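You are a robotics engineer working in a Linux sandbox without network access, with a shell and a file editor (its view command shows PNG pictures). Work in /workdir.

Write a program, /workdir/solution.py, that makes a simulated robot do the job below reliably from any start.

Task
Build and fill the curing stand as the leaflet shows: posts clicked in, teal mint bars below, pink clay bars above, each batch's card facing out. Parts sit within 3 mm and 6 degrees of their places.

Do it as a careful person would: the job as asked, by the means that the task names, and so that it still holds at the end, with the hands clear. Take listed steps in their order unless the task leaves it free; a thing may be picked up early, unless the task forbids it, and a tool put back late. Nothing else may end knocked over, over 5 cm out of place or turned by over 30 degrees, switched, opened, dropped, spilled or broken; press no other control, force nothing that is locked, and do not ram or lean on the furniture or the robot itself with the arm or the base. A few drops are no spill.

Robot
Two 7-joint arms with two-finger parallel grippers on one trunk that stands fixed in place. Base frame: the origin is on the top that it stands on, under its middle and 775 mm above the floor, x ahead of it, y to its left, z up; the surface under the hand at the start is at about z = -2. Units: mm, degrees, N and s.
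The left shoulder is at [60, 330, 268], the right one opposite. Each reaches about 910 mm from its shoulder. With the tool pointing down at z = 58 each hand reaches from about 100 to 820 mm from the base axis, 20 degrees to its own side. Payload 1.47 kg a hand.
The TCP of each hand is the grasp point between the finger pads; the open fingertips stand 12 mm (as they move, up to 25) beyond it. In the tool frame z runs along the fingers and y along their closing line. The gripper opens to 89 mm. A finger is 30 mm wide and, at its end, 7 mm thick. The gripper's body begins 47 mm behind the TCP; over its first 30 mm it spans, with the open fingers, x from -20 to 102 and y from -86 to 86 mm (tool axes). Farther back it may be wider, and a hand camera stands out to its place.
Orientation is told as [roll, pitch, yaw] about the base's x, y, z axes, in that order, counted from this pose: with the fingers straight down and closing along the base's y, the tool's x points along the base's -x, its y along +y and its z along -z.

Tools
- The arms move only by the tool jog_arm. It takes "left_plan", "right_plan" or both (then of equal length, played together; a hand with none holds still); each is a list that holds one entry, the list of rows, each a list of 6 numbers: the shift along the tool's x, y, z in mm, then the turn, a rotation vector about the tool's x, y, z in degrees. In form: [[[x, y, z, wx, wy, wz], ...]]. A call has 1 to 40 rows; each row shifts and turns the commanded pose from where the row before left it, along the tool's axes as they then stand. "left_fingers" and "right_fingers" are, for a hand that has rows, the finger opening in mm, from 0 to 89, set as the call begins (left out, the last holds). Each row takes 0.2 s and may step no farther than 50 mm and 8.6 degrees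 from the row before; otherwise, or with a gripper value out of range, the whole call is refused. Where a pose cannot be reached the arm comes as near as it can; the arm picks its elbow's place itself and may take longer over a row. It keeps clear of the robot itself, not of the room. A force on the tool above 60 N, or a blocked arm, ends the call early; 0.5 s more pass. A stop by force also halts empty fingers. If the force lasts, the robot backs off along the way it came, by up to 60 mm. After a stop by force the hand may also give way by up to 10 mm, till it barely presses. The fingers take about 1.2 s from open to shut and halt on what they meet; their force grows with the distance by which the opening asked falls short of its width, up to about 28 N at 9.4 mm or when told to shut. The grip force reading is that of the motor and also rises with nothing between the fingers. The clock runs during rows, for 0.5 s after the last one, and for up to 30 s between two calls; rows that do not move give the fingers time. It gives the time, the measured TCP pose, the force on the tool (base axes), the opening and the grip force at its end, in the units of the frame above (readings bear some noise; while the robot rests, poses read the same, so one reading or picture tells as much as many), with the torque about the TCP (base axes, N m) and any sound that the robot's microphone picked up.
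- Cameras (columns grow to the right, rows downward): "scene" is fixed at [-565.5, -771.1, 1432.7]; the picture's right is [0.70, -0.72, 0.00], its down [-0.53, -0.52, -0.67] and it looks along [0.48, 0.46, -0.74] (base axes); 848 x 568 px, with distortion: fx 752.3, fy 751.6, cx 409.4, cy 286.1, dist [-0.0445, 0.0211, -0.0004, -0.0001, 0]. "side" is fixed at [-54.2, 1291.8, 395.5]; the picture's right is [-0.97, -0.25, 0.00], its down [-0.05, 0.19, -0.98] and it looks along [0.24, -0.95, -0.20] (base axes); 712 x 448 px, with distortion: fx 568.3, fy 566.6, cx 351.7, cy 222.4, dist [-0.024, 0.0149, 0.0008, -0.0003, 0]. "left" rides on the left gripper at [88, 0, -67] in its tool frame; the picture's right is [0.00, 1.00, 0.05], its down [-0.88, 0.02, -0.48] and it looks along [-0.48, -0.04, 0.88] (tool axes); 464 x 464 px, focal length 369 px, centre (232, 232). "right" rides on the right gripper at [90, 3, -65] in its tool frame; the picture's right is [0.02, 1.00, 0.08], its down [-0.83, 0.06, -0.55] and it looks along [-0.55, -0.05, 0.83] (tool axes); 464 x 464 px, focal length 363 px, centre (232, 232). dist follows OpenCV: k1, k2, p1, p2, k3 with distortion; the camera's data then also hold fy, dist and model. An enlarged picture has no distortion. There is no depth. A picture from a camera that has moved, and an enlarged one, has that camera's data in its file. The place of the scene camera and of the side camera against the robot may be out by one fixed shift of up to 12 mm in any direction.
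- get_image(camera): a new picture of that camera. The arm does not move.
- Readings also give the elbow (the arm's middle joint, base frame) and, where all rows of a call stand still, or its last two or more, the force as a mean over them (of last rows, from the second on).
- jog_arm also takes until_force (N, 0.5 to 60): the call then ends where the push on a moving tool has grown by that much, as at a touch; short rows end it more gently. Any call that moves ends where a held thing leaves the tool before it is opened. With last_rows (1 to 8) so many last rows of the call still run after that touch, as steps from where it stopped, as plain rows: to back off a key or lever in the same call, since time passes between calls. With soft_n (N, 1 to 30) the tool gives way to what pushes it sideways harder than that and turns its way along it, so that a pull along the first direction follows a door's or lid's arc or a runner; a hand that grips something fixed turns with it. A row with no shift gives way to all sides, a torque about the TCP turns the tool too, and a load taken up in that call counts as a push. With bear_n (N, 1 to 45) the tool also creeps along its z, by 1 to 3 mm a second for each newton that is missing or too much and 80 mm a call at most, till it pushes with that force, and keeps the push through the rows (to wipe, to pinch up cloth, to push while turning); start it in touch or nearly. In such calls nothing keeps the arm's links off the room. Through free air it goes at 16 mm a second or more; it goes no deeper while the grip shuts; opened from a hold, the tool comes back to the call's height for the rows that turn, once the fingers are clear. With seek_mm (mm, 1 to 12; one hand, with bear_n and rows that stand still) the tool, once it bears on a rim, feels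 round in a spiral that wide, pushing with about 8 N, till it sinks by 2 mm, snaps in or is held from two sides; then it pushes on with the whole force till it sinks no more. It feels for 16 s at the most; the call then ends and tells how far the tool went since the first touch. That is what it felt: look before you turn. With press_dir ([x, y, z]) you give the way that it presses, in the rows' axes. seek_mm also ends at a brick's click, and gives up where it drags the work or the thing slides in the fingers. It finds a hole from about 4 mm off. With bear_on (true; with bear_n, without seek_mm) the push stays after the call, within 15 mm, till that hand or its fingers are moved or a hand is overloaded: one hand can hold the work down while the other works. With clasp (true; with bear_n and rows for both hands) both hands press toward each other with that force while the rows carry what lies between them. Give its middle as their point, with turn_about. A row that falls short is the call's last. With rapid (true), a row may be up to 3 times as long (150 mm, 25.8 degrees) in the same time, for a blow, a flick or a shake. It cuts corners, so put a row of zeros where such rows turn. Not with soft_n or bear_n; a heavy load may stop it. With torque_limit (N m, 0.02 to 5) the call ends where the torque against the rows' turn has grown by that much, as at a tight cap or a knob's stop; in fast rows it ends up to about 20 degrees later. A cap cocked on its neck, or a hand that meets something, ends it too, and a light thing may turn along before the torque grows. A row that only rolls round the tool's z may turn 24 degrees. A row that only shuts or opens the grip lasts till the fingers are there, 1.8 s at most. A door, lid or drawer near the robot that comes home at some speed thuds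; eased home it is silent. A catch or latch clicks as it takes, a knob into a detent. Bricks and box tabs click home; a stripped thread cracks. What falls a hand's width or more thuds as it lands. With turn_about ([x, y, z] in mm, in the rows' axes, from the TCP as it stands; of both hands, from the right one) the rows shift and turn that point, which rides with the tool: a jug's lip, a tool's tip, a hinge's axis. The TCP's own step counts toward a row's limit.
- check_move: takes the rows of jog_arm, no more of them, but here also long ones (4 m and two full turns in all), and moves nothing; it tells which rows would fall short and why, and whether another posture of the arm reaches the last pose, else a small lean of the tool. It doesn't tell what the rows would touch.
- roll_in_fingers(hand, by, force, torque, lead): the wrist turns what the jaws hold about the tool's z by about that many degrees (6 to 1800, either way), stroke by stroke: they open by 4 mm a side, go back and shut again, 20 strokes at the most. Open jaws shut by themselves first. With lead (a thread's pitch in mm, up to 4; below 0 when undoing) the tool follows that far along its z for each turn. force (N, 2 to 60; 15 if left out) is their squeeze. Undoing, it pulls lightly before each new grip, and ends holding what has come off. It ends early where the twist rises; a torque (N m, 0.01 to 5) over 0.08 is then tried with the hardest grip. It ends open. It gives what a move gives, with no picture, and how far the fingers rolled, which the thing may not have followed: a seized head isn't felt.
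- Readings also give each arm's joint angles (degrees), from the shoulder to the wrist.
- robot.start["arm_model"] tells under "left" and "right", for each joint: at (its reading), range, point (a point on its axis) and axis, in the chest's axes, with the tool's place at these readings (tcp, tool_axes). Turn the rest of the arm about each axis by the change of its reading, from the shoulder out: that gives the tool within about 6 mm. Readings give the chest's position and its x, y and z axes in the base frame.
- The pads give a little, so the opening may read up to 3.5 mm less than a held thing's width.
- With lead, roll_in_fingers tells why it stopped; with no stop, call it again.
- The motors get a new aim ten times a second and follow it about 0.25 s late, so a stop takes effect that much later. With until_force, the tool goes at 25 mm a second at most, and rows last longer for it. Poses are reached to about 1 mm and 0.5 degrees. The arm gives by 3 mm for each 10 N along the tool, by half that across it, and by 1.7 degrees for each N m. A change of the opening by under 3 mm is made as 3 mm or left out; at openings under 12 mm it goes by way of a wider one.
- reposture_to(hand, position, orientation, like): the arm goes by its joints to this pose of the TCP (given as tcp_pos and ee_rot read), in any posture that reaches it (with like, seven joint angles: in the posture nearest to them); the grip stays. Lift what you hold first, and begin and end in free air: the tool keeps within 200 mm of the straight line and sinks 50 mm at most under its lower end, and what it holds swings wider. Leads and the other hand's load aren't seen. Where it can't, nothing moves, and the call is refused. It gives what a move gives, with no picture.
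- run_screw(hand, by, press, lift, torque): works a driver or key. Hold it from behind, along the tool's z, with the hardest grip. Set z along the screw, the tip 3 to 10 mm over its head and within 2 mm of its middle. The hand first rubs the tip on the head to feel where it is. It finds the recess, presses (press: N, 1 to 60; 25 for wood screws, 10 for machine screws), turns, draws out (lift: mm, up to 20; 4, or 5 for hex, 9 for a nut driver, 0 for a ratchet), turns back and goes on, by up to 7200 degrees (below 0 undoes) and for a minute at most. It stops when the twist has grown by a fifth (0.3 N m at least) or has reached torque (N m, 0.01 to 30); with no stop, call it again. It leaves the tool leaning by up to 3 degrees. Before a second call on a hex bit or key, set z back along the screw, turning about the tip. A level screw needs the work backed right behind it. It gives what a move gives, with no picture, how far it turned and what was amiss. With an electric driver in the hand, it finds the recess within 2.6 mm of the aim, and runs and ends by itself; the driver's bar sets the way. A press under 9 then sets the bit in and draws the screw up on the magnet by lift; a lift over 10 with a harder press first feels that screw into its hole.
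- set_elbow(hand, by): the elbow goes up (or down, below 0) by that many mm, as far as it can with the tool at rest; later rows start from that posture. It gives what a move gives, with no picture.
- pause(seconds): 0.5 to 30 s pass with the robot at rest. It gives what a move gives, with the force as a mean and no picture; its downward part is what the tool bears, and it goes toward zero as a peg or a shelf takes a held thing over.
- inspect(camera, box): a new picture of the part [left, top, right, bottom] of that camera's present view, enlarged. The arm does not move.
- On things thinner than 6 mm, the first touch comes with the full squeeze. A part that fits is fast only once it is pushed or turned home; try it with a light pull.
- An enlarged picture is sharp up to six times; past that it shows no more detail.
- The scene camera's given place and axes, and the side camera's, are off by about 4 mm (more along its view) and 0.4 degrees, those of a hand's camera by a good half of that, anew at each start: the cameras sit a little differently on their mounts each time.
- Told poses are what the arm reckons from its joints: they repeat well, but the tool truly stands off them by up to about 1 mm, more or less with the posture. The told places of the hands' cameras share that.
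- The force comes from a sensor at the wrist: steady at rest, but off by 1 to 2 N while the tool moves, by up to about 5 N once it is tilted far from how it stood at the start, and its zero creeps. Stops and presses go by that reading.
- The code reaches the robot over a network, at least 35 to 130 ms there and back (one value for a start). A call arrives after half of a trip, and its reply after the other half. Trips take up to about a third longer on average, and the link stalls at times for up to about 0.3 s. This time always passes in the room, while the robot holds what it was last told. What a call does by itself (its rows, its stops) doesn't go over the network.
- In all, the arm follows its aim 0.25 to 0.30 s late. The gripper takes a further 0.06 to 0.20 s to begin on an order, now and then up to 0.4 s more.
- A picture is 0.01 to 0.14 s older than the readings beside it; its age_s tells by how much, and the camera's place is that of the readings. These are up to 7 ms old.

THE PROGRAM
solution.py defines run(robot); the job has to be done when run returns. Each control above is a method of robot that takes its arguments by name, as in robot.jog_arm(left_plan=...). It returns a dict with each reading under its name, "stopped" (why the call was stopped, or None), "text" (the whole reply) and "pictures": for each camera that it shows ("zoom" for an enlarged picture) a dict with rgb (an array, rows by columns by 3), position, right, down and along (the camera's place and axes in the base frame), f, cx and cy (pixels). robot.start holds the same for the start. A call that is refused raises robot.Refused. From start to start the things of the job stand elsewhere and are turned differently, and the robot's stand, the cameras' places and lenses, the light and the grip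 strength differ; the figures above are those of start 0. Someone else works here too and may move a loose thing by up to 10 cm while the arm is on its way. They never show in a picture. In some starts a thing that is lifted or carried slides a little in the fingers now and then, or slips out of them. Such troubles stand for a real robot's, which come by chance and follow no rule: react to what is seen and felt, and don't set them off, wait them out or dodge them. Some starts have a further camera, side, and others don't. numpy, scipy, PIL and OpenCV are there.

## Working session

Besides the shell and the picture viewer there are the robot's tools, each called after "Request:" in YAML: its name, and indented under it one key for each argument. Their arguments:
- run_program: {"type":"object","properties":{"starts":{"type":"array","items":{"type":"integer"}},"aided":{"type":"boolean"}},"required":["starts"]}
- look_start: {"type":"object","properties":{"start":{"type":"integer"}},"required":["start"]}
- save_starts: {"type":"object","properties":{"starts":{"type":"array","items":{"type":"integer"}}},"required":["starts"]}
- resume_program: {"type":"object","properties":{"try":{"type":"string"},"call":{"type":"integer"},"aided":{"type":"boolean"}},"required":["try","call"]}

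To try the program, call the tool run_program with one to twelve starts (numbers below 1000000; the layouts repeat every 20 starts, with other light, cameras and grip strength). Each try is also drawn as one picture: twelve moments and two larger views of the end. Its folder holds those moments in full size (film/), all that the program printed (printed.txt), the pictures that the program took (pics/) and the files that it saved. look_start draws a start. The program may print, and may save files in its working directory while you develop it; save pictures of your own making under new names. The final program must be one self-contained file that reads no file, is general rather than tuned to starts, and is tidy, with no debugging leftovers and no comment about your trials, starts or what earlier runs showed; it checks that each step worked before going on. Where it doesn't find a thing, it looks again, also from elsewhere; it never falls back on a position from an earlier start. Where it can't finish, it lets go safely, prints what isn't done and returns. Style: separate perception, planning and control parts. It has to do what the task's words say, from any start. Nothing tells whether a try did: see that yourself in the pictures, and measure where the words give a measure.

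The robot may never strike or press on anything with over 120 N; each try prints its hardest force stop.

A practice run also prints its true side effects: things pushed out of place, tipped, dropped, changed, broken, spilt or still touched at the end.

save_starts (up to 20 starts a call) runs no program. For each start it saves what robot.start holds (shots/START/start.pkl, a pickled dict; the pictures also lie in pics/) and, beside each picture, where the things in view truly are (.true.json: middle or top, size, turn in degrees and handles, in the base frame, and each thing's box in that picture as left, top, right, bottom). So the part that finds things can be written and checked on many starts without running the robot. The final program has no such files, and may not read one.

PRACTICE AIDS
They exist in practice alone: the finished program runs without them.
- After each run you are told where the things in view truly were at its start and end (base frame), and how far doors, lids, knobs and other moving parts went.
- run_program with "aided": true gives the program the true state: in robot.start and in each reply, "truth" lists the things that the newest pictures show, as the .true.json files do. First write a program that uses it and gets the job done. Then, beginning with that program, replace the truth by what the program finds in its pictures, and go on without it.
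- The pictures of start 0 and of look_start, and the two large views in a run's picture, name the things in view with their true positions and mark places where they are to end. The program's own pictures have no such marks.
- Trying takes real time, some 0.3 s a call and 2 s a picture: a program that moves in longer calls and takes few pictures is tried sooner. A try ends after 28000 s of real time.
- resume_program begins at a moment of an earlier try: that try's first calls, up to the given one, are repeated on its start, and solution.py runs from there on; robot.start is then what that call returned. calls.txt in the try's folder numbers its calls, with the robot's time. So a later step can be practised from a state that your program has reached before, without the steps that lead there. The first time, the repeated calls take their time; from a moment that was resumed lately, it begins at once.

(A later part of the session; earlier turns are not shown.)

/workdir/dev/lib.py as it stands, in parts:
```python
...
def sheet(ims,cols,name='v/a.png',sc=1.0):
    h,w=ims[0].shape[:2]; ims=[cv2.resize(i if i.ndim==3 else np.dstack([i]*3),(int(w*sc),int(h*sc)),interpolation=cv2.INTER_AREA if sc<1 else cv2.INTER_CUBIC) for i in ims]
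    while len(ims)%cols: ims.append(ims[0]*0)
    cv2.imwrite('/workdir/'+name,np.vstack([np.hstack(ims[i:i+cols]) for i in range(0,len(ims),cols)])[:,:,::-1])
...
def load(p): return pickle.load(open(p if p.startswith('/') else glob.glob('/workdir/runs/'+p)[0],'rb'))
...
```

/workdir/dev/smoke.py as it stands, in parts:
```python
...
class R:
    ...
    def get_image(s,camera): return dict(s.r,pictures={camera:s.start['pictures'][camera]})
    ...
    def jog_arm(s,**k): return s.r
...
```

View /workdir/v/a.png

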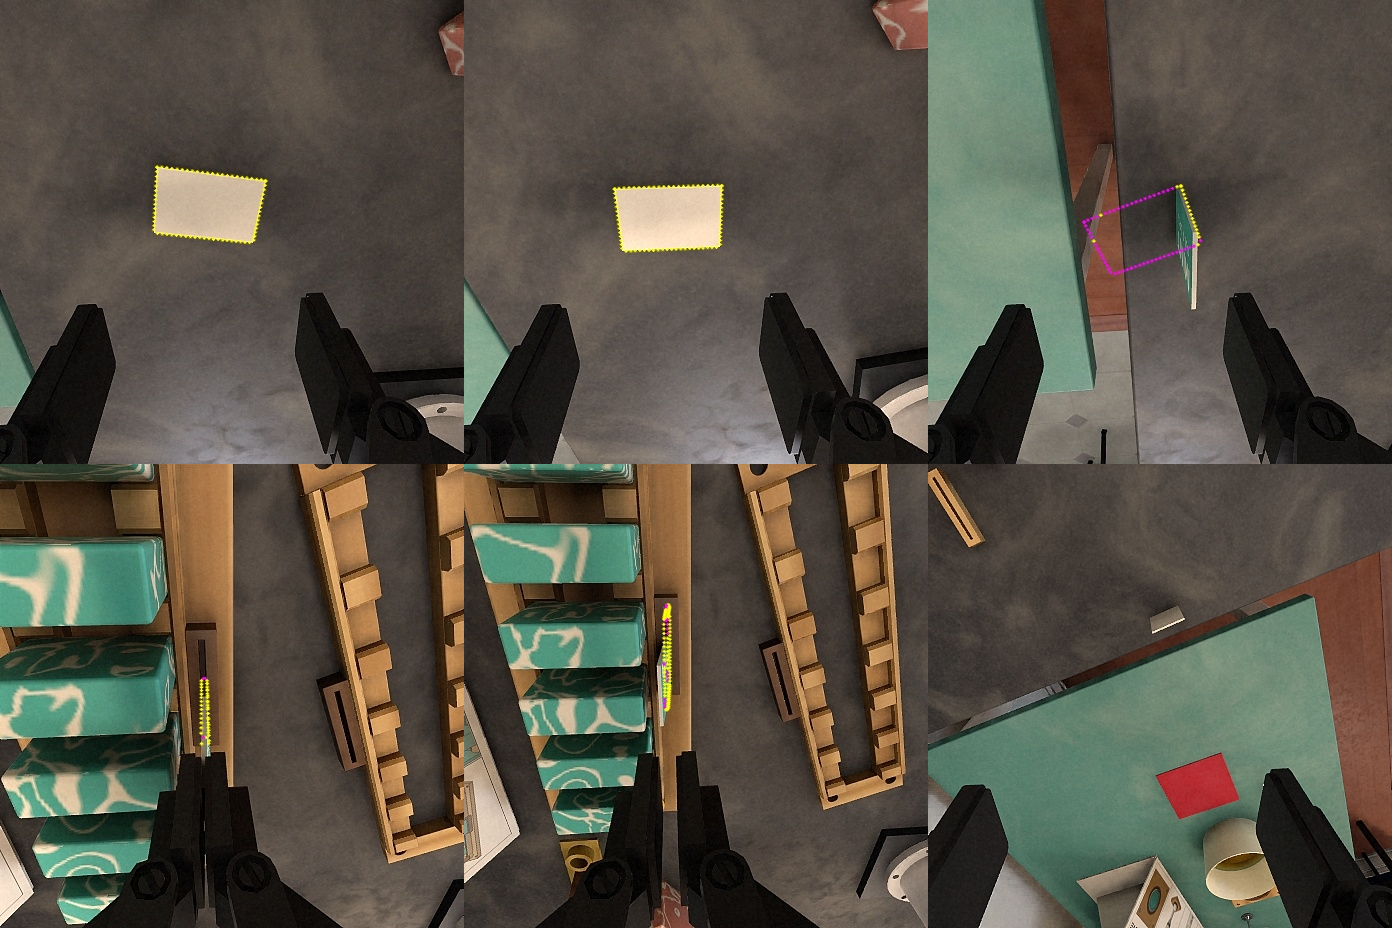

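```bash
cd /workdir && cat > solution.py <<'E'
import cv2
def run(robot):
    cv2.imwrite('a.png', robot.get_image(camera='left')['pictures']['left']['rgb'][:, :, ::-1])
    for i in range(4):
        r = robot.jog_arm(left_plan=[[[0, 0, -3, 0, 0, 0]]]); print(r['left_tcp_pos'], r['left_force'], r['left_width'])
        cv2.imwrite('b%d.png' % i, robot.get_image(camera='left')['pictures']['left']['rgb'][:, :, ::-1])
E
sed -n 268,272p runs/048_start408/calls.txt
```

```text
268 530.2 s jog_arm
269 534.6 s jog_arm
270 541.7 s jog_arm
271 544.0 s jog_arm
272 544.2 s get_image
```

Request:
resume_program:
  try: "048_start408"
  call: 270

```text
start 408: the program ran to its end; ended at 546 s after 9 calls; force stops 0; side effects: the hand isn't clear of cs card mint; picture: runs/049_start408/film.png
truly, at the start (base frame, mm): upper shelf middle [259.0, 40.0, 1.0], turned 111.0 degrees; mint soap bar middle [236.0, 344.0, 17.0], turned -108.0 degrees; mint soap bar middle [432.0, 517.0, 17.0], turned -177.0 degrees; mint soap bar middle [258.0, -413.0, 17.0], turned 119.0 degrees; mint soap bar middle [498.0, 222.0, 17.0], turned 71.0 degrees; mint soap bar middle [272.0, 259.0, 17.0], turned -50.0 degrees; mint soap bar middle [650.0, 331.0, 17.0], turned -105.0 degrees; mint card middle [456.0, 428.0, 15.0], turned -90.0 degrees; clay soap bar middle [199.0, -285.0, 17.0], turned -3.0 degrees; clay soap bar middle [406.0, -298.0, 17.0], turned 135.0 degrees; clay soap bar middle [310.0, -222.0, 17.0], turned -13.0 degrees; clay soap bar middle [402.0, 369.0, 17.0], turned -145.0 degrees; clay soap bar middle [569.0, -370.0, 17.0], turned -127.0 degrees; clay soap bar middle [440.0, -189.0, 12.0], turned -90.0 degrees; clay card middle [461.0, -393.0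, 15.0], turned -90.0 degrees; shelf post middle [502.0, 293.0, 53.0], turned -73.0 degrees
truly, at the end (base frame, mm): upper shelf middle [259.0, 40.0, 1.0], turned 111.0 degrees; mint soap bar middle [450.0, -98.0, 43.0], turned 91.0 degrees; mint soap bar middle [447.0, 132.0, 43.0], turned 90.0 degrees; mint soap bar middle [448.0, -51.0, 43.0], turned 90.0 degrees; mint soap bar middle [448.0, -5.0, 43.0], turned 90.0 degrees; mint soap bar middle [448.0, 40.0, 43.0], turned 91.0 degrees; mint soap bar middle [448.0, 86.0, 43.0], turned -90.0 degrees; mint card middle [280.0, 627.0, 21.0], turned -88.0 degrees; clay soap bar middle [199.0, -285.0, 17.0], turned -3.0 degrees; clay soap bar middle [406.0, -298.0, 17.0], turned 135.0 degrees; clay soap bar middle [310.0, -222.0, 17.0], turned -13.0 degrees; clay soap bar middle [402.0, 369.0, 17.0], turned -145.0 degrees; clay soap bar middle [569.0, -370.0, 17.0], turned -127.0 degrees; clay soap bar middle [440.0, -189.0, 12.0], turned -90.0 degrees; clay card middle [461.0, -393.0, 15.0], turned -90.0 degrees; shelf post middle [502.0, 293.0, 53.0], turned -73.0 degrees
[277.4, 654.8, 10.7] [0.1, -0.4, 0.5] 67.5
[277.7, 655.0, 14.0] [0.1, -0.1, 0.2] 67.5
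[277.5, 654.7, 16.8] [0.2, -0.5, 0.5] 67.5
[277.5, 654.9, 20.1] [0.0, -0.2, 0.4] 67.5
```

```bash
cd /workdir && cat > /tmp/t.py <<'E'
exec(open('/workdir/dev/lib.py').read())
ims=[cv2.imread('runs/049_start408/%s.png'%i)[:,:,::-1] for i in ('a','b0','b3')]
sheet(ims,3)
E
python3 /tmp/t.py
```

```text
(no output)
```

View /workdir/v/a.png

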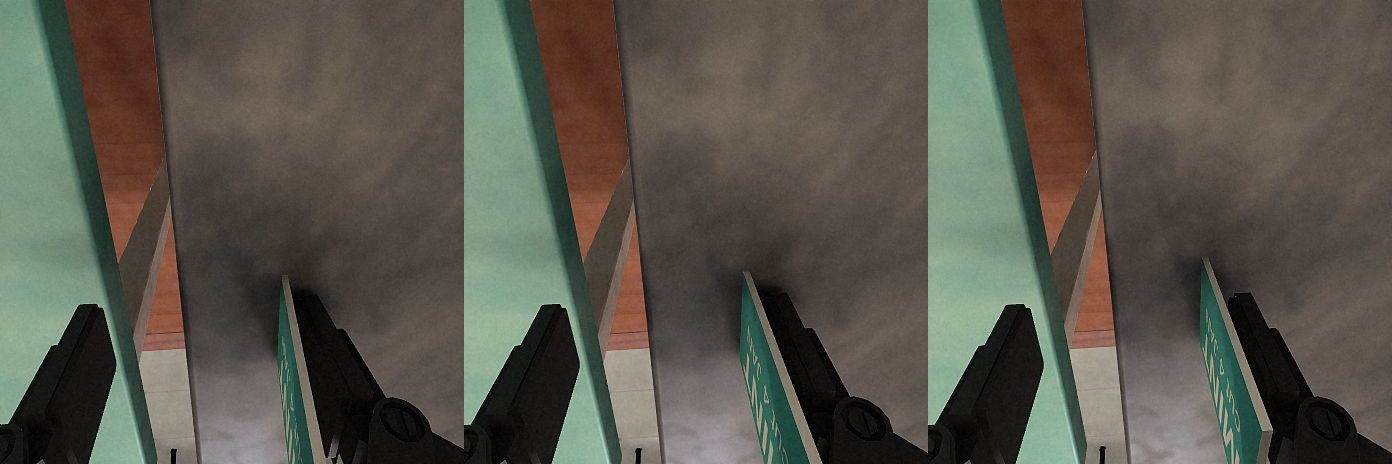

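```bash
cd /workdir && python3 - <<'E'
import pickle,numpy as np
L=pickle.load(open('runs/048_start408/log.pkl','rb'))
k=[e for e in L if e[0]==270][0]
rows=np.round(k[2]['left_plan'][0],3).tolist(); print(len(rows),rows[3],rows[-4:]); print(k[3]['text'][:300])
open('solution.py','w').write('''import cv2
ROWS=%r
def run(robot):
    for i,(a,b) in enumerate(((0,9),(9,14),(14,17),(17,19),(19,21),(21,23))):
        r = robot.jog_arm(left_plan=[ROWS[a:b]], bear_n=5, until_force=18); print(r['left_tcp_pos'], r['left_force'], r['left_width'], r['stopped'])
        p = robot.get_image(camera='left'); print([(t['centre'],t['tilt']) for t in p['truth'] if t['name']=='mint card'])
        cv2.imwrite('b%%d.png' %% i, p['pictures']['left']['rgb'][:, :, ::-1])
'''%rows)
E
```

```text
23 [-2.356, -7.247, 0.0, -0.0, 0.0, -0.507] [[-1.309, -7.507, 0.0, -0.0, 0.0, -0.507], [-1.243, -7.518, 0.0, -0.0, 0.0, -0.507], [0.0, 0.0, 0.0, 0.0, 0.0, 0.0], [0.386, 2.47, 0.0, 0.0, 0.0, 0.0]]
time: 541.7
left_tcp_pos: [277.8, 655.3, 8.8]
left_ee_rot: [0.3, 0.2, -179.7]
left_force: [0.5, 0.3, 2.4]
left_wrist_torque: [-0.02, 0.06, 0.03]
left_width: 67.5
left_grip_force: 0.4
left_joint angles: [-46.2, 12.5, -9.3, 145.2, 6.0, 22.7, -60.5]
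left_elbow: [133.0, 417.9, 543.1]
right_tcp_pos: [-43
```

Request:
resume_program:
  try: "048_start408"
  call: 269
  aided: true

```text
start 408: the program ran to its end; ended at 546 s after 12 calls; force stops 0; side effects: none; picture: runs/050_start408/film.png
truly, at the start (base frame, mm): upper shelf middle [259.0, 40.0, 1.0], turned 111.0 degrees; mint soap bar middle [236.0, 344.0, 17.0], turned -108.0 degrees; mint soap bar middle [432.0, 517.0, 17.0], turned -177.0 degrees; mint soap bar middle [258.0, -413.0, 17.0], turned 119.0 degrees; mint soap bar middle [498.0, 222.0, 17.0], turned 71.0 degrees; mint soap bar middle [272.0, 259.0, 17.0], turned -50.0 degrees; mint soap bar middle [650.0, 331.0, 17.0], turned -105.0 degrees; mint card middle [456.0, 428.0, 15.0], turned -90.0 degrees; clay soap bar middle [199.0, -285.0, 17.0], turned -3.0 degrees; clay soap bar middle [406.0, -298.0, 17.0], turned 135.0 degrees; clay soap bar middle [310.0, -222.0, 17.0], turned -13.0 degrees; clay soap bar middle [402.0, 369.0, 17.0], turned -145.0 degrees; clay soap bar middle [569.0, -370.0, 17.0], turned -127.0 degrees; clay soap bar middle [440.0, -189.0, 12.0], turned -90.0 degrees; clay card middle [461.0, -393.0, 15.0], turned -90.0 degrees; shelf post middle [502.0, 293.0, 53.0], turned -73.0 degrees
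truly, at the end (base frame, mm): upper shelf middle [259.0, 40.0, 1.0], turned 111.0 degrees; mint soap bar middle [450.0, -98.0, 43.0], turned 91.0 degrees; mint soap bar middle [447.0, 132.0, 43.0], turned 90.0 degrees; mint soap bar middle [448.0, -51.0, 43.0], turned 90.0 degrees; mint soap bar middle [448.0, -5.0, 43.0], turned 90.0 degrees; mint soap bar middle [448.0, 40.0, 43.0], turned 91.0 degrees; mint soap bar middle [448.0, 86.0, 43.0], turned -90.0 degrees; mint card middle [280.0, 654.0, -9.0], turned -90.0 degrees; clay soap bar middle [199.0, -285.0, 17.0], turned -3.0 degrees; clay soap bar middle [406.0, -298.0, 17.0], turned 135.0 degrees; clay soap bar middle [310.0, -222.0, 17.0], turned -13.0 degrees; clay soap bar middle [402.0, 369.0, 17.0], turned -145.0 degrees; clay soap bar middle [569.0, -370.0, 17.0], turned -127.0 degrees; clay soap bar middle [440.0, -189.0, 12.0], turned -90.0 degrees; clay card middle [461.0, -393.0, 15.0], turned -90.0 degrees; shelf post middle [502.0, 293.0, 53.0], turned -73.0 degrees
[293.4, 567.2, 9.8] [0.8, -1.3, 5.2] 68.0 None
[([294.0, 564.0, -9.0], 90)]
[286.3, 604.4, 9.7] [0.3, -1.8, 5.7] 68.0 None
[([287.0, 602.0, -9.0], 90)]
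[283.0, 627.5, 9.7] [0.5, -1.1, 4.6] 68.3 None
[([284.0, 625.0, -9.0], 90)]
[279.8, 642.5, 9.6] [0.5, 0.1, 3.6] 68.0 None
[([281.0, 640.0, -9.0], 90)]
[277.6, 656.9, 9.3] [0.1, -2.1, 4.5] 68.0 None
[([280.0, 654.0, -9.0], 90)]
[277.8, 655.8, 9.1] [0.2, -0.5, 5.0] 68.0 None
[([280.0, 654.0, -9.0], 90)]
```

```bash
cd /workdir && wc -l src/*.py && cat mk.sh && cat src/22_parts.py
```

```text
    17 src/00_head.py
   128 src/10_geometry.py
    50 src/20_robot_model.py
    90 src/21_chain.py
   402 src/22_parts.py
   135 src/30_view.py
    67 src/31_colours.py
   203 src/32_fit.py
   218 src/33_search.py
   185 src/34_scene.py
   169 src/50_space.py
   260 src/52_transfer.py
   167 src/54_stroke.py
   192 src/60_arm.py
   181 src/62_pilot.py
   101 src/64_fitting.py
   293 src/70_job.py
  2858 total
#!/bin/sh
# mk.sh [tail [state.pkl [experiment.py]]]
cd /workdir; cat src/*.py ${1:+dev/$1} > solution.py
[ -n "$2" ] && [ "$2" != "-" ] && python3 -c "
import zlib,base64
print('RESUME =',base64.b64encode(zlib.compress(open('$2','rb').read())))" >> solution.py
[ -n "$3" ] && cat dev/$3 >> solution.py
python3 -c "import solution"
@dataclass
class Edges:
    """Points on edges. On an outline, outward leads away from the part; elsewhere it is zero."""
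    points: np.ndarray
    tangents: np.ndarray
    outward: np.ndarray

    @classmethod
    def join(cls, pieces):
        columns = zip(np.empty((3, 0, 3)), *(vars(piece).values() for piece in pieces))
        return cls(*map(np.concatenate, columns))

    @classmethod
    def line(cls, start, end, outward=(0, 0, 0), spacing=4.0):
        count = max(2, round(np.linalg.norm(end - start) / spacing))
        points = start + (end - start) * (np.arange(count)[:, None] + 0.8) / (count + 0.6)
        return cls(points, np.tile(unit(end - start), (count, 1)), np.tile(outward, (count, 1)))

    @classmethod
    def circle(cls, centre, radius, count=20):
        angles = np.arange(count) * 2 * np.pi / count
        spokes = np.c_[np.cos(angles), np.sin(angles), np.zeros(count)]
        return cls(centre + radius * spokes, np.cross(EZ, spokes), 0 * spokes)

    @classmethod
    def top_of(cls, box, spacing=4.0):
        corners = box.corners()[[1, 3, 7, 5]]
        return cls.join([cls.line(corners[i - 1], corners[i], spacing=spacing) for i in range(4)])

    @classmethod
    def of_box(cls, box, eye, rounding=0.0, spacing=4.0, creases=True):
        """The edges that an eye sees of a cuboid with rounded edges."""
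        eye, half, pieces = apply(inverse(box.pose), eye), box.size / 2 - rounding, []
        for along, first, second in ((EX, EY, EZ), (EY, EZ, EX), (EZ, EX, EY)):
            for a, b in itertools.product((first, -first), (second, -second)):
                middle = (a + b) * half
                faces_seen = sum((eye - middle) @ face > rounding for face in (a, b))
                outward = unit(np.cross(along, eye - middle)) * (faces_seen == 1)
                outward *= np.sign(outward @ (a + b))
                if faces_seen == 1 or (faces_seen == 2 and creases):
                    middle = middle + rounding * (outward if faces_seen == 1 else unit(a + b))
                    ends = apply(box.pose, [middle - along * half, middle + along * half])
                    pieces.append(cls.line(*ends, box.pose[:3, :3] @ outward, spacing))
        return cls.join(pieces)


def lattice(xs, ys, zs):
    return np.array(list(itertools.product(xs, ys, zs)), float)


@dataclass
class Pinch:
    """A way to hold a part: where the fingertips meet it and along which line they close.

    The part is so wide there, and it reaches so far below that point.
    """
    point: np.ndarray
    axis: np.ndarray
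    width: float
    cost: float
    below: float = np.inf


class Shape:
    """A part as it is drawn, stretched by the scale that is measured on the stand."""
    SOLIDS = []
    PERCH, HEADROOM = 0.0, 90.0
    RESTING = np.array([8.0, 8.0, 0.7, 0.1, 0.1, 10.0])
    SYMMETRIES = LOOKALIKES = [np.eye(4)]
    FREE_STANCES = []

    def __init__(self, scale):
        self.scale = scale
        self.boxes = [self.box(*corners) for corners in self.SOLIDS]

    def box(self, low, high):
        return Box.spanning(np.eye(4), low * self.scale, high * self.scale)

    def circle(self, centre, radius, count=20):
        return Edges.circle(centre * self.scale, radius * self.scale[0], count)

    @property
    def cores(self):
        """The cuboids that no other part reaches into."""
        return self.boxes

    @cached_property
    def probes(self):
        """Points just inside and just outside of the part."""
        inside = np.concatenate([box.grown(-3.0).surface(22) for box in self.boxes])
        outside = np.concatenate([box.grown(4.0).surface(30) for box in self.boxes])
        return inside, outside[np.min([box.distance(outside) for box in self.boxes], 0) > 3.9]

    def lookalikes(self, pose):
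        """The poses that a rough search cannot tell from this one."""
        return [pose @ turned for turned in self.LOOKALIKES]

    def toppled(self, pose):
        """The poses to which a part may be knocked over in its seat."""
        return []

    def lifted(self, pose):
        """The pose that a part at this one has once the fingers have shut on it."""
        return pose

    def underside(self, pose):
        return min(apply(pose, box.corners())[:, 2].min() for box in self.boxes)


class Bar(Shape):
    """A soap bar on its long edge, with x across its thickness."""
    HEIGHT = 55.0
    SOLIDS = [((-12.5, -35, -HEIGHT / 2), (12.5, 35, HEIGHT / 2))]
    SYMMETRIES = [np.eye(4), turn(x=180), turn(y=180), turn(z=180)]
    STANCES = [(stance, range(0, 180, 9)) for stance in (np.eye(4), turn(y=90), turn(x=90))]
    FREE_STANCES = [(stance, range(0, 180, 30)) for stance in (np.eye(4), turn(x=90), turn(y=90))]

    def edges(self, eye):
        return Edges.of_box(self.boxes[0], eye, rounding=2.0)

    def toppled(self, pose):
        return [pose @ turn_about(np.sign(pose[2, 2]) * np.array([side * 12.5, 0, -20]), y=side * angle)
                for side, angle in itertools.product((1, -1), (25, 50))]

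    def pinches(self, up):
        size = self.boxes[0].size
        for axis, width in zip(np.eye(3), size):
            aside = unit(np.cross(up, axis))
            farthest, half_height = max(abs(aside) @ size / 2 - 15, 9), abs(up) @ size / 2
            for along, rise in itertools.product((0, farthest, -farthest), (0, half_height - 15)):
                yield Pinch(along * aside + rise * up, axis, width, abs(along) / 12 + rise / 12, half_height + rise)


class Post(Shape):
    """A round post, from its shoulder down, with the pin above."""
    RADIUS, LENGTH, PIN_RADIUS, PIN_LENGTH = 8.0, 100.0, 4.8, 19.0
    SOLIDS = [((-7.2, -7.2, -LENGTH), (7.2, 7.2, 0)), ((-4.3, -4.3, 0), (4.3, 4.3, PIN_LENGTH))]
    SYMMETRIES = [turn(z=angle) for angle in range(0, 360, 30)]
    CUP = np.array([(-20, -20, 0), (20, 20, 16)])
    PERCH, HEADROOM = 4.0, 160.0
    STANCES = [(np.eye(4), [0])] + [(turn(y=lean), range(0, 360, step)) for lean, step in ((9, 30), (18, 12), (26, 12), (90, 6))]
    FREE_STANCES = [(np.eye(4), [0]), (turn(y=90), range(0, 360, 90))]

    def edges(self, eye):
        across = unit(np.cross(eye, EZ))
        pieces = [self.circle((0, 0, 0), self.RADIUS), self.circle((0, 0, self.PIN_LENGTH), 2.8, 10),
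                  self.circle((0, 0, 1.2 - self.LENGTH), self.RADIUS)]
        for side in (across, -across):
            for radius, low, high in ((self.RADIUS, -self.LENGTH, 0), (self.PIN_RADIUS, 0, 15.7)):
                ends = (radius * side + np.outer([low, high], EZ)) * self.scale
                pieces.append(Edges.line(*ends, side))
        return Edges.join(pieces)

    def lookalikes(self, pose):
        end_over_end = turn_about((self.PIN_LENGTH - self.LENGTH) / 2 * self.scale * EZ, x=180)
        return [pose] if pose[2, 2] > 0.87 else [pose, pose @ end_over_end]

    def pinches(self, up):
        first, across, radius = unit(np.cross(EZ, up + 1e-6 * EX)), up * [1, 1, 0], self.RADIUS * self.scale[0]
        lean = max(np.linalg.norm(across), 0.1)
        for angle, down in itertools.product(range(0, 180, 15), (27, 45, 63)):
            yield Pinch(-down * EZ - (radius - 2.5) * across, apply(turn(z=angle), first), 2 * radius,
                        down / 18 - 1.5, radius / lean - radius + 2.5)

    @cached_property
    def screens(self):
        return [Box(box.pose, box.size * [0.85, 0.85, 1]) for box in self.boxes]

    @cached_property
    def probes(self):
        heights = np.arange(-80, 0, 15)
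        around = np.r_[lattice((-13, 13), [0], heights), lattice([0], (-13, 13), heights), lattice((-9, 9), (-9, 9), [14, 27])]
        return lattice([0], [0], np.arange(-82, 15, 8)) * self.scale, around * self.scale


class Card(Shape):
    """A card above the middle of its lower edge, printed on the side toward -y."""
    WIDTH, HEIGHT = 60.0, 42.0
    SOLIDS = [((-WIDTH / 2, -1.05, 0), (WIDTH / 2, 1.05, HEIGHT))]
    RESTING = np.array([1.0, 0.5, 0.7, 4.0, 0.3, 0.4])
    STANCES = [(np.eye(4), range(0, 180, 3))]
    LOOKALIKES = [turn_about(pivot, x=lean) for pivot in [HEIGHT * EZ] for lean in (0, 20, -20)]
    FLIPS = [(0, 0, 0), (0, 0, 180)]
    COLOURED, PALEST = lattice(range(-24, 25, 3), [-1], range(18, 36, 3)), 0.15

    def edges(self, eye):
        edges = Edges.of_box(self.boxes[0], eye, spacing=3.0)
        return Edges(edges.points, edges.tangents, 0 * edges.outward)

    def pinches(self, up):
        for bite, cost in ((13, 0.0), (9, 1.5)):
            yield Pinch((self.HEIGHT * self.scale[2] - bite) * EZ, EY, self.boxes[0].size[1], cost)

    @cached_property
    def probes(self):
        along = np.arange(-26, 27, 4)
        beside = np.r_[lattice(along[::2], (-8, 8), [self.HEIGHT]), lattice((-42, -37, 37, 42), [0], [self.HEIGHT])]
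        return lattice(along, [0], [self.HEIGHT]) * self.scale, beside * self.scale


class WaitingCard(Card):
    """A card in the block that it waits in."""
    SOLIDS = Card.SOLIDS + [((-36, -8, -4), (36, 8, 10))]
    RESTING = np.array([8.0, 8.0, 0.7, 3.0, 0.1, 10.0])
    LOOKALIKES = Shape.LOOKALIKES

    def edges(self, eye):
        return Edges.join([super().edges(eye), Edges.top_of(self.boxes[1])])

    @cached_property
    def block_walls(self):
        return [self.box((-36, side * 1.8, -4), (36, side * 8, 10)) for side in (1, -1)]


class LyingCard(Card):
    """A card that has fallen over. Its lower half has less white print on the colour."""
    RESTING, LOOKALIKES = Shape.RESTING, Shape.LOOKALIKES
    STANCES = [(turn(x=lean), range(0, span, 6)) for lean, span in ((90, 180), (68, 360))]
    FLIPS = Card.FLIPS + [(180, 0, 0), (0, 180, 0)]
    COLOURED, PALEST = lattice(range(-24, 25, 2), [-1], range(6, 20, 2)), 0.1
    RISE, BITE = 32.0, 13.0

    def edges(self, eye):
        return Edges.of_box(self.boxes[0], eye, spacing=3.0, creases=False)

    def lifted(self, pose):
        """One finger raises the upper edge and takes it along a little."""
        side = np.sign(pose[2, 1])
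        flat = level_pose(origin(pose) + 17.3 * EZ, heading(pose[:3, 0])) @ turn(x=90 * side) @ shift(z=-20.5)
        return flat @ turn_about((self.HEIGHT * self.scale[2] - self.BITE) * EZ, x=-self.RISE * side)

    def pinches(self, up):
        """At an upper corner, which has to overhang the table."""
        width, thickness, height = self.boxes[0].size
        for side, covered in itertools.product((1, -1), range(12, 25)):
            yield Pinch(np.array([side * ((width + PAD_WIDTH) / 2 - covered), 0, height - self.BITE]), EY, thickness,
                        (24 - covered) / 3)

    @cached_property
    def probes(self):
        rim = np.r_[lattice((-35, 35), [0], (5, 21, 37)), lattice((-24, -8, 8, 24), [0], (-5, 47))]
        return lattice(np.linspace(-26, 26, 5), [0], np.linspace(4, 38, 4)) * self.scale, rim * self.scale


class Rack(Shape):
    """Two rails with six pockets, and a card holder at the front, toward -y."""
    POCKET_FLOOR, POCKET_DEPTH = 12.0, 9.0
    SLOT_FLOOR, SLOT_MOUTH, SLOT_LINE, SLOT_LENGTH = 4.0, 14.0, -50.0, 61.6
    POCKETS = np.arange(-110.0, 111.0, 44.0)
    CORNERS = lattice((-150, 150), (30, -30), [0])
    SOLIDS = [((-138, 18, 0), (138, 42, 21)), ((-138, -42, 0), (138, -18, 21)), ((-36, -58, 0), (36, -42, 14))]

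    @cached_property
    def dividers(self):
        return [self.box((max(x - 6.7, -136.1), side * 18, 12), (min(x + 6.7, 136.1), side * 35.8, 21.15))
                for x in np.arange(-132, 133, 44) for side in (1, -1)]

    @cached_property
    def fences(self):
        return [self.box((-138, side * 37.2, 12), (138, side * 40.5, 20.2)) for side in (1, -1)]

    @cached_property
    def rails(self):
        return [self.box((-138, side * 18, 0), (138, side * 42, 12)) for side in (1, -1)]

    @cached_property
    def slot(self):
        return self.box((-self.SLOT_LENGTH / 2, self.SLOT_LINE - 1.8, self.SLOT_FLOOR),
                        (self.SLOT_LENGTH / 2, self.SLOT_LINE + 1.8, self.SLOT_MOUTH))

    @cached_property
    def screens(self):
        holder = [self.box((-36, self.SLOT_LINE + side * 1.8, 0), (36, self.SLOT_LINE + side * 8, 14)) for side in (1, -1)]
        return self.dividers + self.fences + self.rails + holder + self.boxes[3:]

    @cached_property
    def marks(self):
        return Edges.join([Edges.top_of(box, 6.0) for box in self.dividers] + [Edges.top_of(self.boxes[2])]
                          + [Edges.top_of(self.slot, 2.5)])


class Shelf(Rack):
    """The upper shelf, above the middle of its underside."""
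    SOLIDS = Rack.SOLIDS + [((side * 138, -42, 0), (side * 163, 42, 12)) for side in (1, -1)]
    HEADROOM = 30.0
    LOOKALIKES = [np.eye(4), turn(z=180)]
    STANCES = [(np.eye(4), range(0, 180, 3))]
    FREE_STANCES = [(np.eye(4), range(0, 360, 30))]

    def edges(self, eye):
        holes = [self.circle(corner + 12 * EZ, 5.5, 16) for corner in self.CORNERS]
        frame = [Edges.of_box(box, eye, spacing=9.0) for box in self.rails + self.boxes[3:]]
        return Edges.join([self.marks] + holes + frame)

    def pinches(self, up):
        for middle, width, cost in ((30, 24, 0.0), (-38, 40, 1.5)):
            yield Pinch(np.array([0, middle * self.scale[1], 4.0]), EY, width * self.scale[1], cost)

    @property
    def cores(self):
        return self.rails

    @cached_property
    def probes(self):
        inside = np.r_[lattice(np.linspace(-132, 132, 9), (-35, -25, 25, 35), [10]), lattice((-150, 150), (-12, 12), [10])]
        outside = np.r_[lattice((-125, -90, -55, 55, 90, 125), (-52, -7, 7, 52), [10]), lattice((-172, 172), (-25, 0, 25), [10])]
        return inside * self.scale, outside * self.scale


class Base(Rack):
    """The lower rack, above the middle of the board that is screwed to the table."""
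    THICKNESS, SOCKET_DEPTH = 14.0, 14.0
    SOLIDS = Rack.SOLIDS + [((-175, -68, -THICKNESS), (175, 68, 0))]

    def edges(self, eye):
        rings = [self.circle(corner + self.SOCKET_DEPTH * EZ, radius, 24) for corner in self.CORNERS for radius in (11.8, 9.7)]
        screws = [self.circle(spot, 3.6, 12) for spot in lattice((-163, 163), (-57, 57), [0.7])]
        board = Edges.of_box(self.boxes[3], eye, rounding=2.5, spacing=7.0, creases=False)
        return Edges.join([self.marks, board] + rings + screws)

    @cached_property
    def probes(self):
        outside = np.r_[lattice(np.arange(-160, 161, 40), (-75, 75), [-7]), lattice((-182, 182), np.arange(-60, 61, 20), [-7])]
        return lattice(np.linspace(-169, 169, 6), (-63, 0, 63), [-2]) * self.scale, outside * self.scale


class Brink:
    """An edge of the table top, with x leading off it."""
    boxes = []

    def edges(self, eye):
        return Edges.line(-300 * EY, 300 * EY, EX, 8.0)


class Fingertips:
    """The edges of the fingers that their own camera sees, in the tool frame."""
    LINES = [((-11, 0, -1.5), (11, 0, -1.5), 1.5), ((-14.3, 0, -4), (-14.3, 0, -28), 2.0),
             ((14.4, 2.8, -0.6), (14.4, 5.3, -0.6), 0.3), ((9, 12.6, -9), (9, 12.6, -28), 4.0)]
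    boxes = []

    def __init__(self, opening):
        self.corner = np.array([0, opening / 2, fingertip_depth(opening)])

    def edges(self, eye):
        return Edges.join([Edges.line((self.corner + start) * side, (self.corner + end) * side, spacing=spacing)
                           for start, end, spacing in self.LINES for side in ((1, 1, 1), (1, -1, 1))])


@dataclass(eq=False)
class Thing:
    """A part at its place. Its colour is one of those that Colours knows."""
    name: str
    shape: Shape
    colour: str
    pose: np.ndarray = None
    times_taken: int = 0

    @property
    def boxes(self):
        return [box.moved(self.pose) for box in self.shape.boxes]

    @property
    def cores(self):
        return [box.moved(self.pose) for box in self.shape.cores]

    @property
    def screens(self):
        """The cuboids that hide what lies behind the thing."""
        return [box.moved(self.pose) for box in getattr(self.shape, "screens", self.shape.boxes)]

    @property
    def position(self):
        return origin(self.pose)

    @property
    def lifted(self):
        return self.shape.lifted(self.pose)

    @property
    def middle(self):
        return origin(self.boxes[0].pose)

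    def at(self, pose):
        return Thing(self.name, self.shape, self.colour, pose)


@dataclass(eq=False)
class Seat:
    """A place for a part of that name, on a rack or on the table. The part goes so deep into it."""
    name: str
    pose: np.ndarray
    rack: Thing = None
    depth: float = 0.0

    def misfit(self, thing):
        """How far a thing is from sitting here, as a share of 3 mm or of 6 degrees."""
        tilt = min(np.linalg.norm(step_between(self.pose @ turned, thing.pose)[3:]) for turned in thing.shape.SYMMETRIES)
        if isinstance(thing.shape, Post):
            tilt = angle_between(thing.pose[:3, 2], EZ)
        return max(np.linalg.norm(thing.position - origin(self.pose)) / 3, tilt / 6)
```

```bash
cd /workdir && cat src/34_scene.py
```

```text
# ======================================================================================
# Perception: the scene
# ======================================================================================

PARTS = {"upper shelf": (Shelf, "wood", 1), "mint bar": (Bar, "mint", 6), "clay bar": (Bar, "clay", 6),
         "post": (Post, "brown", 4), "mint card": (Card, "streak", 1), "clay card": (Card, "streak", 1)}


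class Scene:
    """What is known about the table and the things on it."""

    def __init__(self, base):
        self.base, self.scale = base, base.shape.scale
        self.ground = base.pose @ shift(z=-Base.THICKNESS * self.scale[2])
        self.floor = origin(self.ground)[2]
        self.things, self.seated, self.cups, self.blocks, self.clutter = [], [], [], [], []
        self.last_seen, self.last_held = {}, {}
        # Until the table has been surveyed, the arms keep out of all space in which something may stand.
        self.table = Box.spanning(self.ground, (-900, -700, -40), (900, 400, 135))
        self.leaflet = [Box.spanning(self.ground, (-270, front, 0), (270, 400, top)) for front, top in ((130, 230), (190, 320))]
        self.surroundings = [Box.spanning(self.ground, (-1500, 330, 0), (1500, 600, 1500))]

    def survey(self, views):
        self.table = find_table(views, self.ground)
        (left, _), (right, back) = self.extent
        self.surroundings = [Box.spanning(self.ground, (-1500, back, 0), (1500, back + 200, 1500))]
        self.surroundings += [Box.spanning(self.ground, (edge + np.sign(edge) * gap, -900, -100), (3 * edge, back, top))
                              for edge in (left, right) for gap, top in ((42, -22), (270, 160))]
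        self.leaflet = find_leaflet(views, self.ground)
        self.find_missing(views)
        self.find_missing(views, tumbled=True)
        feet = [apply(inverse(self.ground) @ post.pose, -Post.LENGTH * self.scale * EZ) for post in self.named("post")
                if post.pose[2, 2] > 0.7]
        self.cups = [Box.spanning(self.ground @ shift(*foot[:2]), *Post.CUP * self.scale) for foot in feet]
        self.clutter = find_clutter(views, self.area(170), self.screens() + [cup.grown(10) for cup in self.cups])

    @property
    def extent(self):
        """The table's near left and far right corners in the ground frame."""
        return apply(inverse(self.ground), self.table.corners())[[0, -1], :2]

    def named(self, name):
        return [thing for thing in self.things if thing.name == name]

    def seats(self, name):
        """The places that the leaflet shows for the parts of that name."""
        racks = self.named("upper shelf") if name.startswith("clay") else [self.base]
        points, depth = {Bar: (lattice(Rack.POCKETS, [0], [Rack.POCKET_FLOOR + Bar.HEIGHT / 2]), Rack.POCKET_DEPTH),
                         Card: (lattice([0], [Rack.SLOT_LINE], [Rack.SLOT_FLOOR]), Rack.SLOT_MOUTH - Rack.SLOT_FLOOR),
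                         Post: (Rack.CORNERS + Post.LENGTH * EZ, Base.SOCKET_DEPTH),
                         Shelf: (lattice([0], [0], [Post.LENGTH]), Post.PIN_LENGTH)}[PARTS[name][0]]
        return [Seat(name, rack.pose @ shift(*point * self.scale), rack, depth * self.scale[2])
                for rack in racks for point in points]

    def missing(self):
        """How many things of each name have no known place."""
        counts = {name: count - len(self.named(name)) for name, (_, _, count) in PARTS.items()}
        return {name: count for name, count in counts.items() if count > 0}

    def obstacles(self, without=None):
        things = [self.base] + [thing for thing in self.things if thing is not without]
        return Obstacles([self.table] + self.surroundings + self.leaflet + self.cups + self.blocks + self.clutter
                         + [box for thing in things for box in thing.boxes])

    @contextmanager
    def without(self, thing):
        """The scene as it would be if the thing were gone."""
        self.things.remove(thing)
        yield
        self.things.append(thing)

    def screens(self, without=None):
        things = [thing for thing in [self.base] + self.things if thing is not without]
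        return self.leaflet + self.blocks + [box for thing in things for box in thing.screens]

    def solids(self):
        """The cuboids that no thing can lie in. The leaflet stands loose and gives way to what falls against it."""
        return [box.moved(shift(*25 * self.ground[:3, 1])) for box in self.leaflet] + self.screens()[len(self.leaflet):]

    def area(self, height, around=None, rim=-12):
        """The space over the table, or over its part around a point."""
        low, high = self.extent + [[-rim], [rim]]
        if around is not None:
            middle = np.clip(apply(inverse(self.ground), around)[:2], low, high)
            low, high = np.maximum(low, middle - 230), np.minimum(high, middle + 230)
        return Box.spanning(self.ground, (*low, -4), (*high, height))

    def bears(self, thing, slack=0.0):
        """Whether a thing rests on the table or on another thing, rather than in it or in the air."""
        height = thing.shape.underside(thing.pose) - self.floor
        if thing.pose[2, 2] < 0.7 and overlap(thing.boxes, [Box(cup.pose, 0.4 * cup.size) for cup in self.cups]) > slack:
            return False
        return height > -5 - slack and (height < 20 or overlap(thing.boxes, self.screens(thing)) > -4 - slack)

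    def strays(self):
        """The things that have come to lie on the stand without being in a seat, the uppermost first."""
        stand = Box.spanning(self.base.pose, *np.array([(-165, -58, 0), (165, 42, 200)]) * self.scale)
        things = [thing for thing in self.things if thing not in self.seated and overlap(thing.boxes, [stand]) > 0]
        return sorted(things, key=lambda thing: -thing.middle[2])

    def find_missing(self, views, around=None, tumbled=False):
        for name, count in self.missing().items():
            shape, colour, _ = PARTS[name]
            kind = Thing(name, shape(self.scale), colour)
            if shape is Card and tumbled:
                self.find_fallen_card(kind, views, around)
            elif shape is Card:
                self.find_waiting_cards(views, around)
            elif tumbled:
                self.add(search(kind, views, self.area(260, around), None, self, count))
            else:
                floor = self.floor + shape.PERCH * self.scale[2]
                self.add(search(kind, views, self.area(shape.HEADROOM, around), floor, self, count))

    def find_waiting_cards(self, views, around):
        kind = Thing("card", WaitingCard(self.scale), "streak")
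        names = [name for name in self.missing() if PARTS[name][0] is Card and name not in self.last_held]
        for found in search(kind, views, self.area(70, around), self.floor, self, len(names)) if names else []:
            batch, pose = read_card(found, views, self.screens())
            if f"{batch} card" in names and not self.named(f"{batch} card"):
                self.add([Thing(f"{batch} card", found.shape, found.colour, pose)])

    def find_fallen_card(self, kind, views, around):
        """Looks for a card that has been in the fingers: upright, lying on the table, or anyhow."""
        lying, screens, rated = Thing(kind.name, LyingCard(self.scale), "card"), self.screens(), []
        floors = self.floor + np.array([0, 5, 11, 18, 28, 118]) * self.scale[2]
        for sought, floor in [(kind, floor) for floor in floors] + [(lying, self.floor), (lying, None)]:
            if kind.name in self.last_held and (floor is not None or not rated):
                for found in search(sought, views, self.area(260, around, 25), floor, self, 1):
                    batch, pose = read_card(found, views, screens, self.last_held[kind.name])
                    rating = support(found, views, screens)
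                    if f"{batch} card" == kind.name or (not batch and pose[2, 1] > 0.7 and rating > 0.8):
                        rated.append((rating, (lying if abs(pose[2, 1]) > 0.7 else kind).at(pose)))
        self.add(best_apart(rated, self.solids(), 0.5)[:1])

    def add(self, things):
        """Notes things that were found, and drops the clutter that they had been taken for."""
        self.things += things
        for thing in things:
            self.clutter = [box for box in self.clutter if np.linalg.norm((origin(box.pose) - thing.middle)[:2]) > 30]

    def is_roofed(self, thing):
        """Whether a thing is part of the stand and has the upper shelf over it."""
        return thing in self.seated and any(shelf in self.seated and thing.position[2] < shelf.position[2] + 2
                                            for shelf in self.named("upper shelf") if shelf is not thing)

    def confirm(self, thing, views, needed=0.5):
        """Updates the place of a thing that the views should show, or forgets it if it is not there."""
        screens = self.screens(thing)
        views = [view for view in views if in_sight(thing, view, screens) > 0.3]
        if len(views) < 1 + (thing in self.seated) or self.is_roofed(thing):
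            return
        rating, fitted = best_fit(thing, views, screens, (thing.shape.RESTING, LOOSE if len(views) > 1 else ASKEW))
        if thing in self.seated:
            in_place = staying(thing, views, screens)
            if in_place > 0.45:
                return
            toppled = max((best_fit(thing.at(pose), views, screens, (LOOSE,)) for pose in thing.shape.toppled(thing.pose)),
                          key=lambda entry: entry[0], default=(0.0, thing))
            if toppled[0] > max(in_place + 0.15, rating, 0.5):
                rating, fitted = toppled
            elif rating < max(in_place + 0.4, 0.7) and presence(thing, views) > -0.2:
                return
            self.seated.remove(thing)
        if rating < needed:
            self.lose(thing)
        elif rating > 0.45:
            thing.pose = fitted.pose

    def lose(self, thing):
        self.things.remove(thing)
        self.last_seen[thing.name] = thing.position
        if thing.name in self.last_held:
            self.last_held[thing.name] = thing.pose

    def take(self, thing):
        """Notes that a thing has left its place."""
        if isinstance(thing.shape, WaitingCard):
            self.blocks += [box.moved(thing.pose) for box in thing.shape.block_walls]
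        shape, thing.colour, _ = PARTS[thing.name]
        thing.shape, self.last_held[thing.name] = shape(self.scale), thing.pose
        thing.times_taken += 1
        self.things.remove(thing)
```

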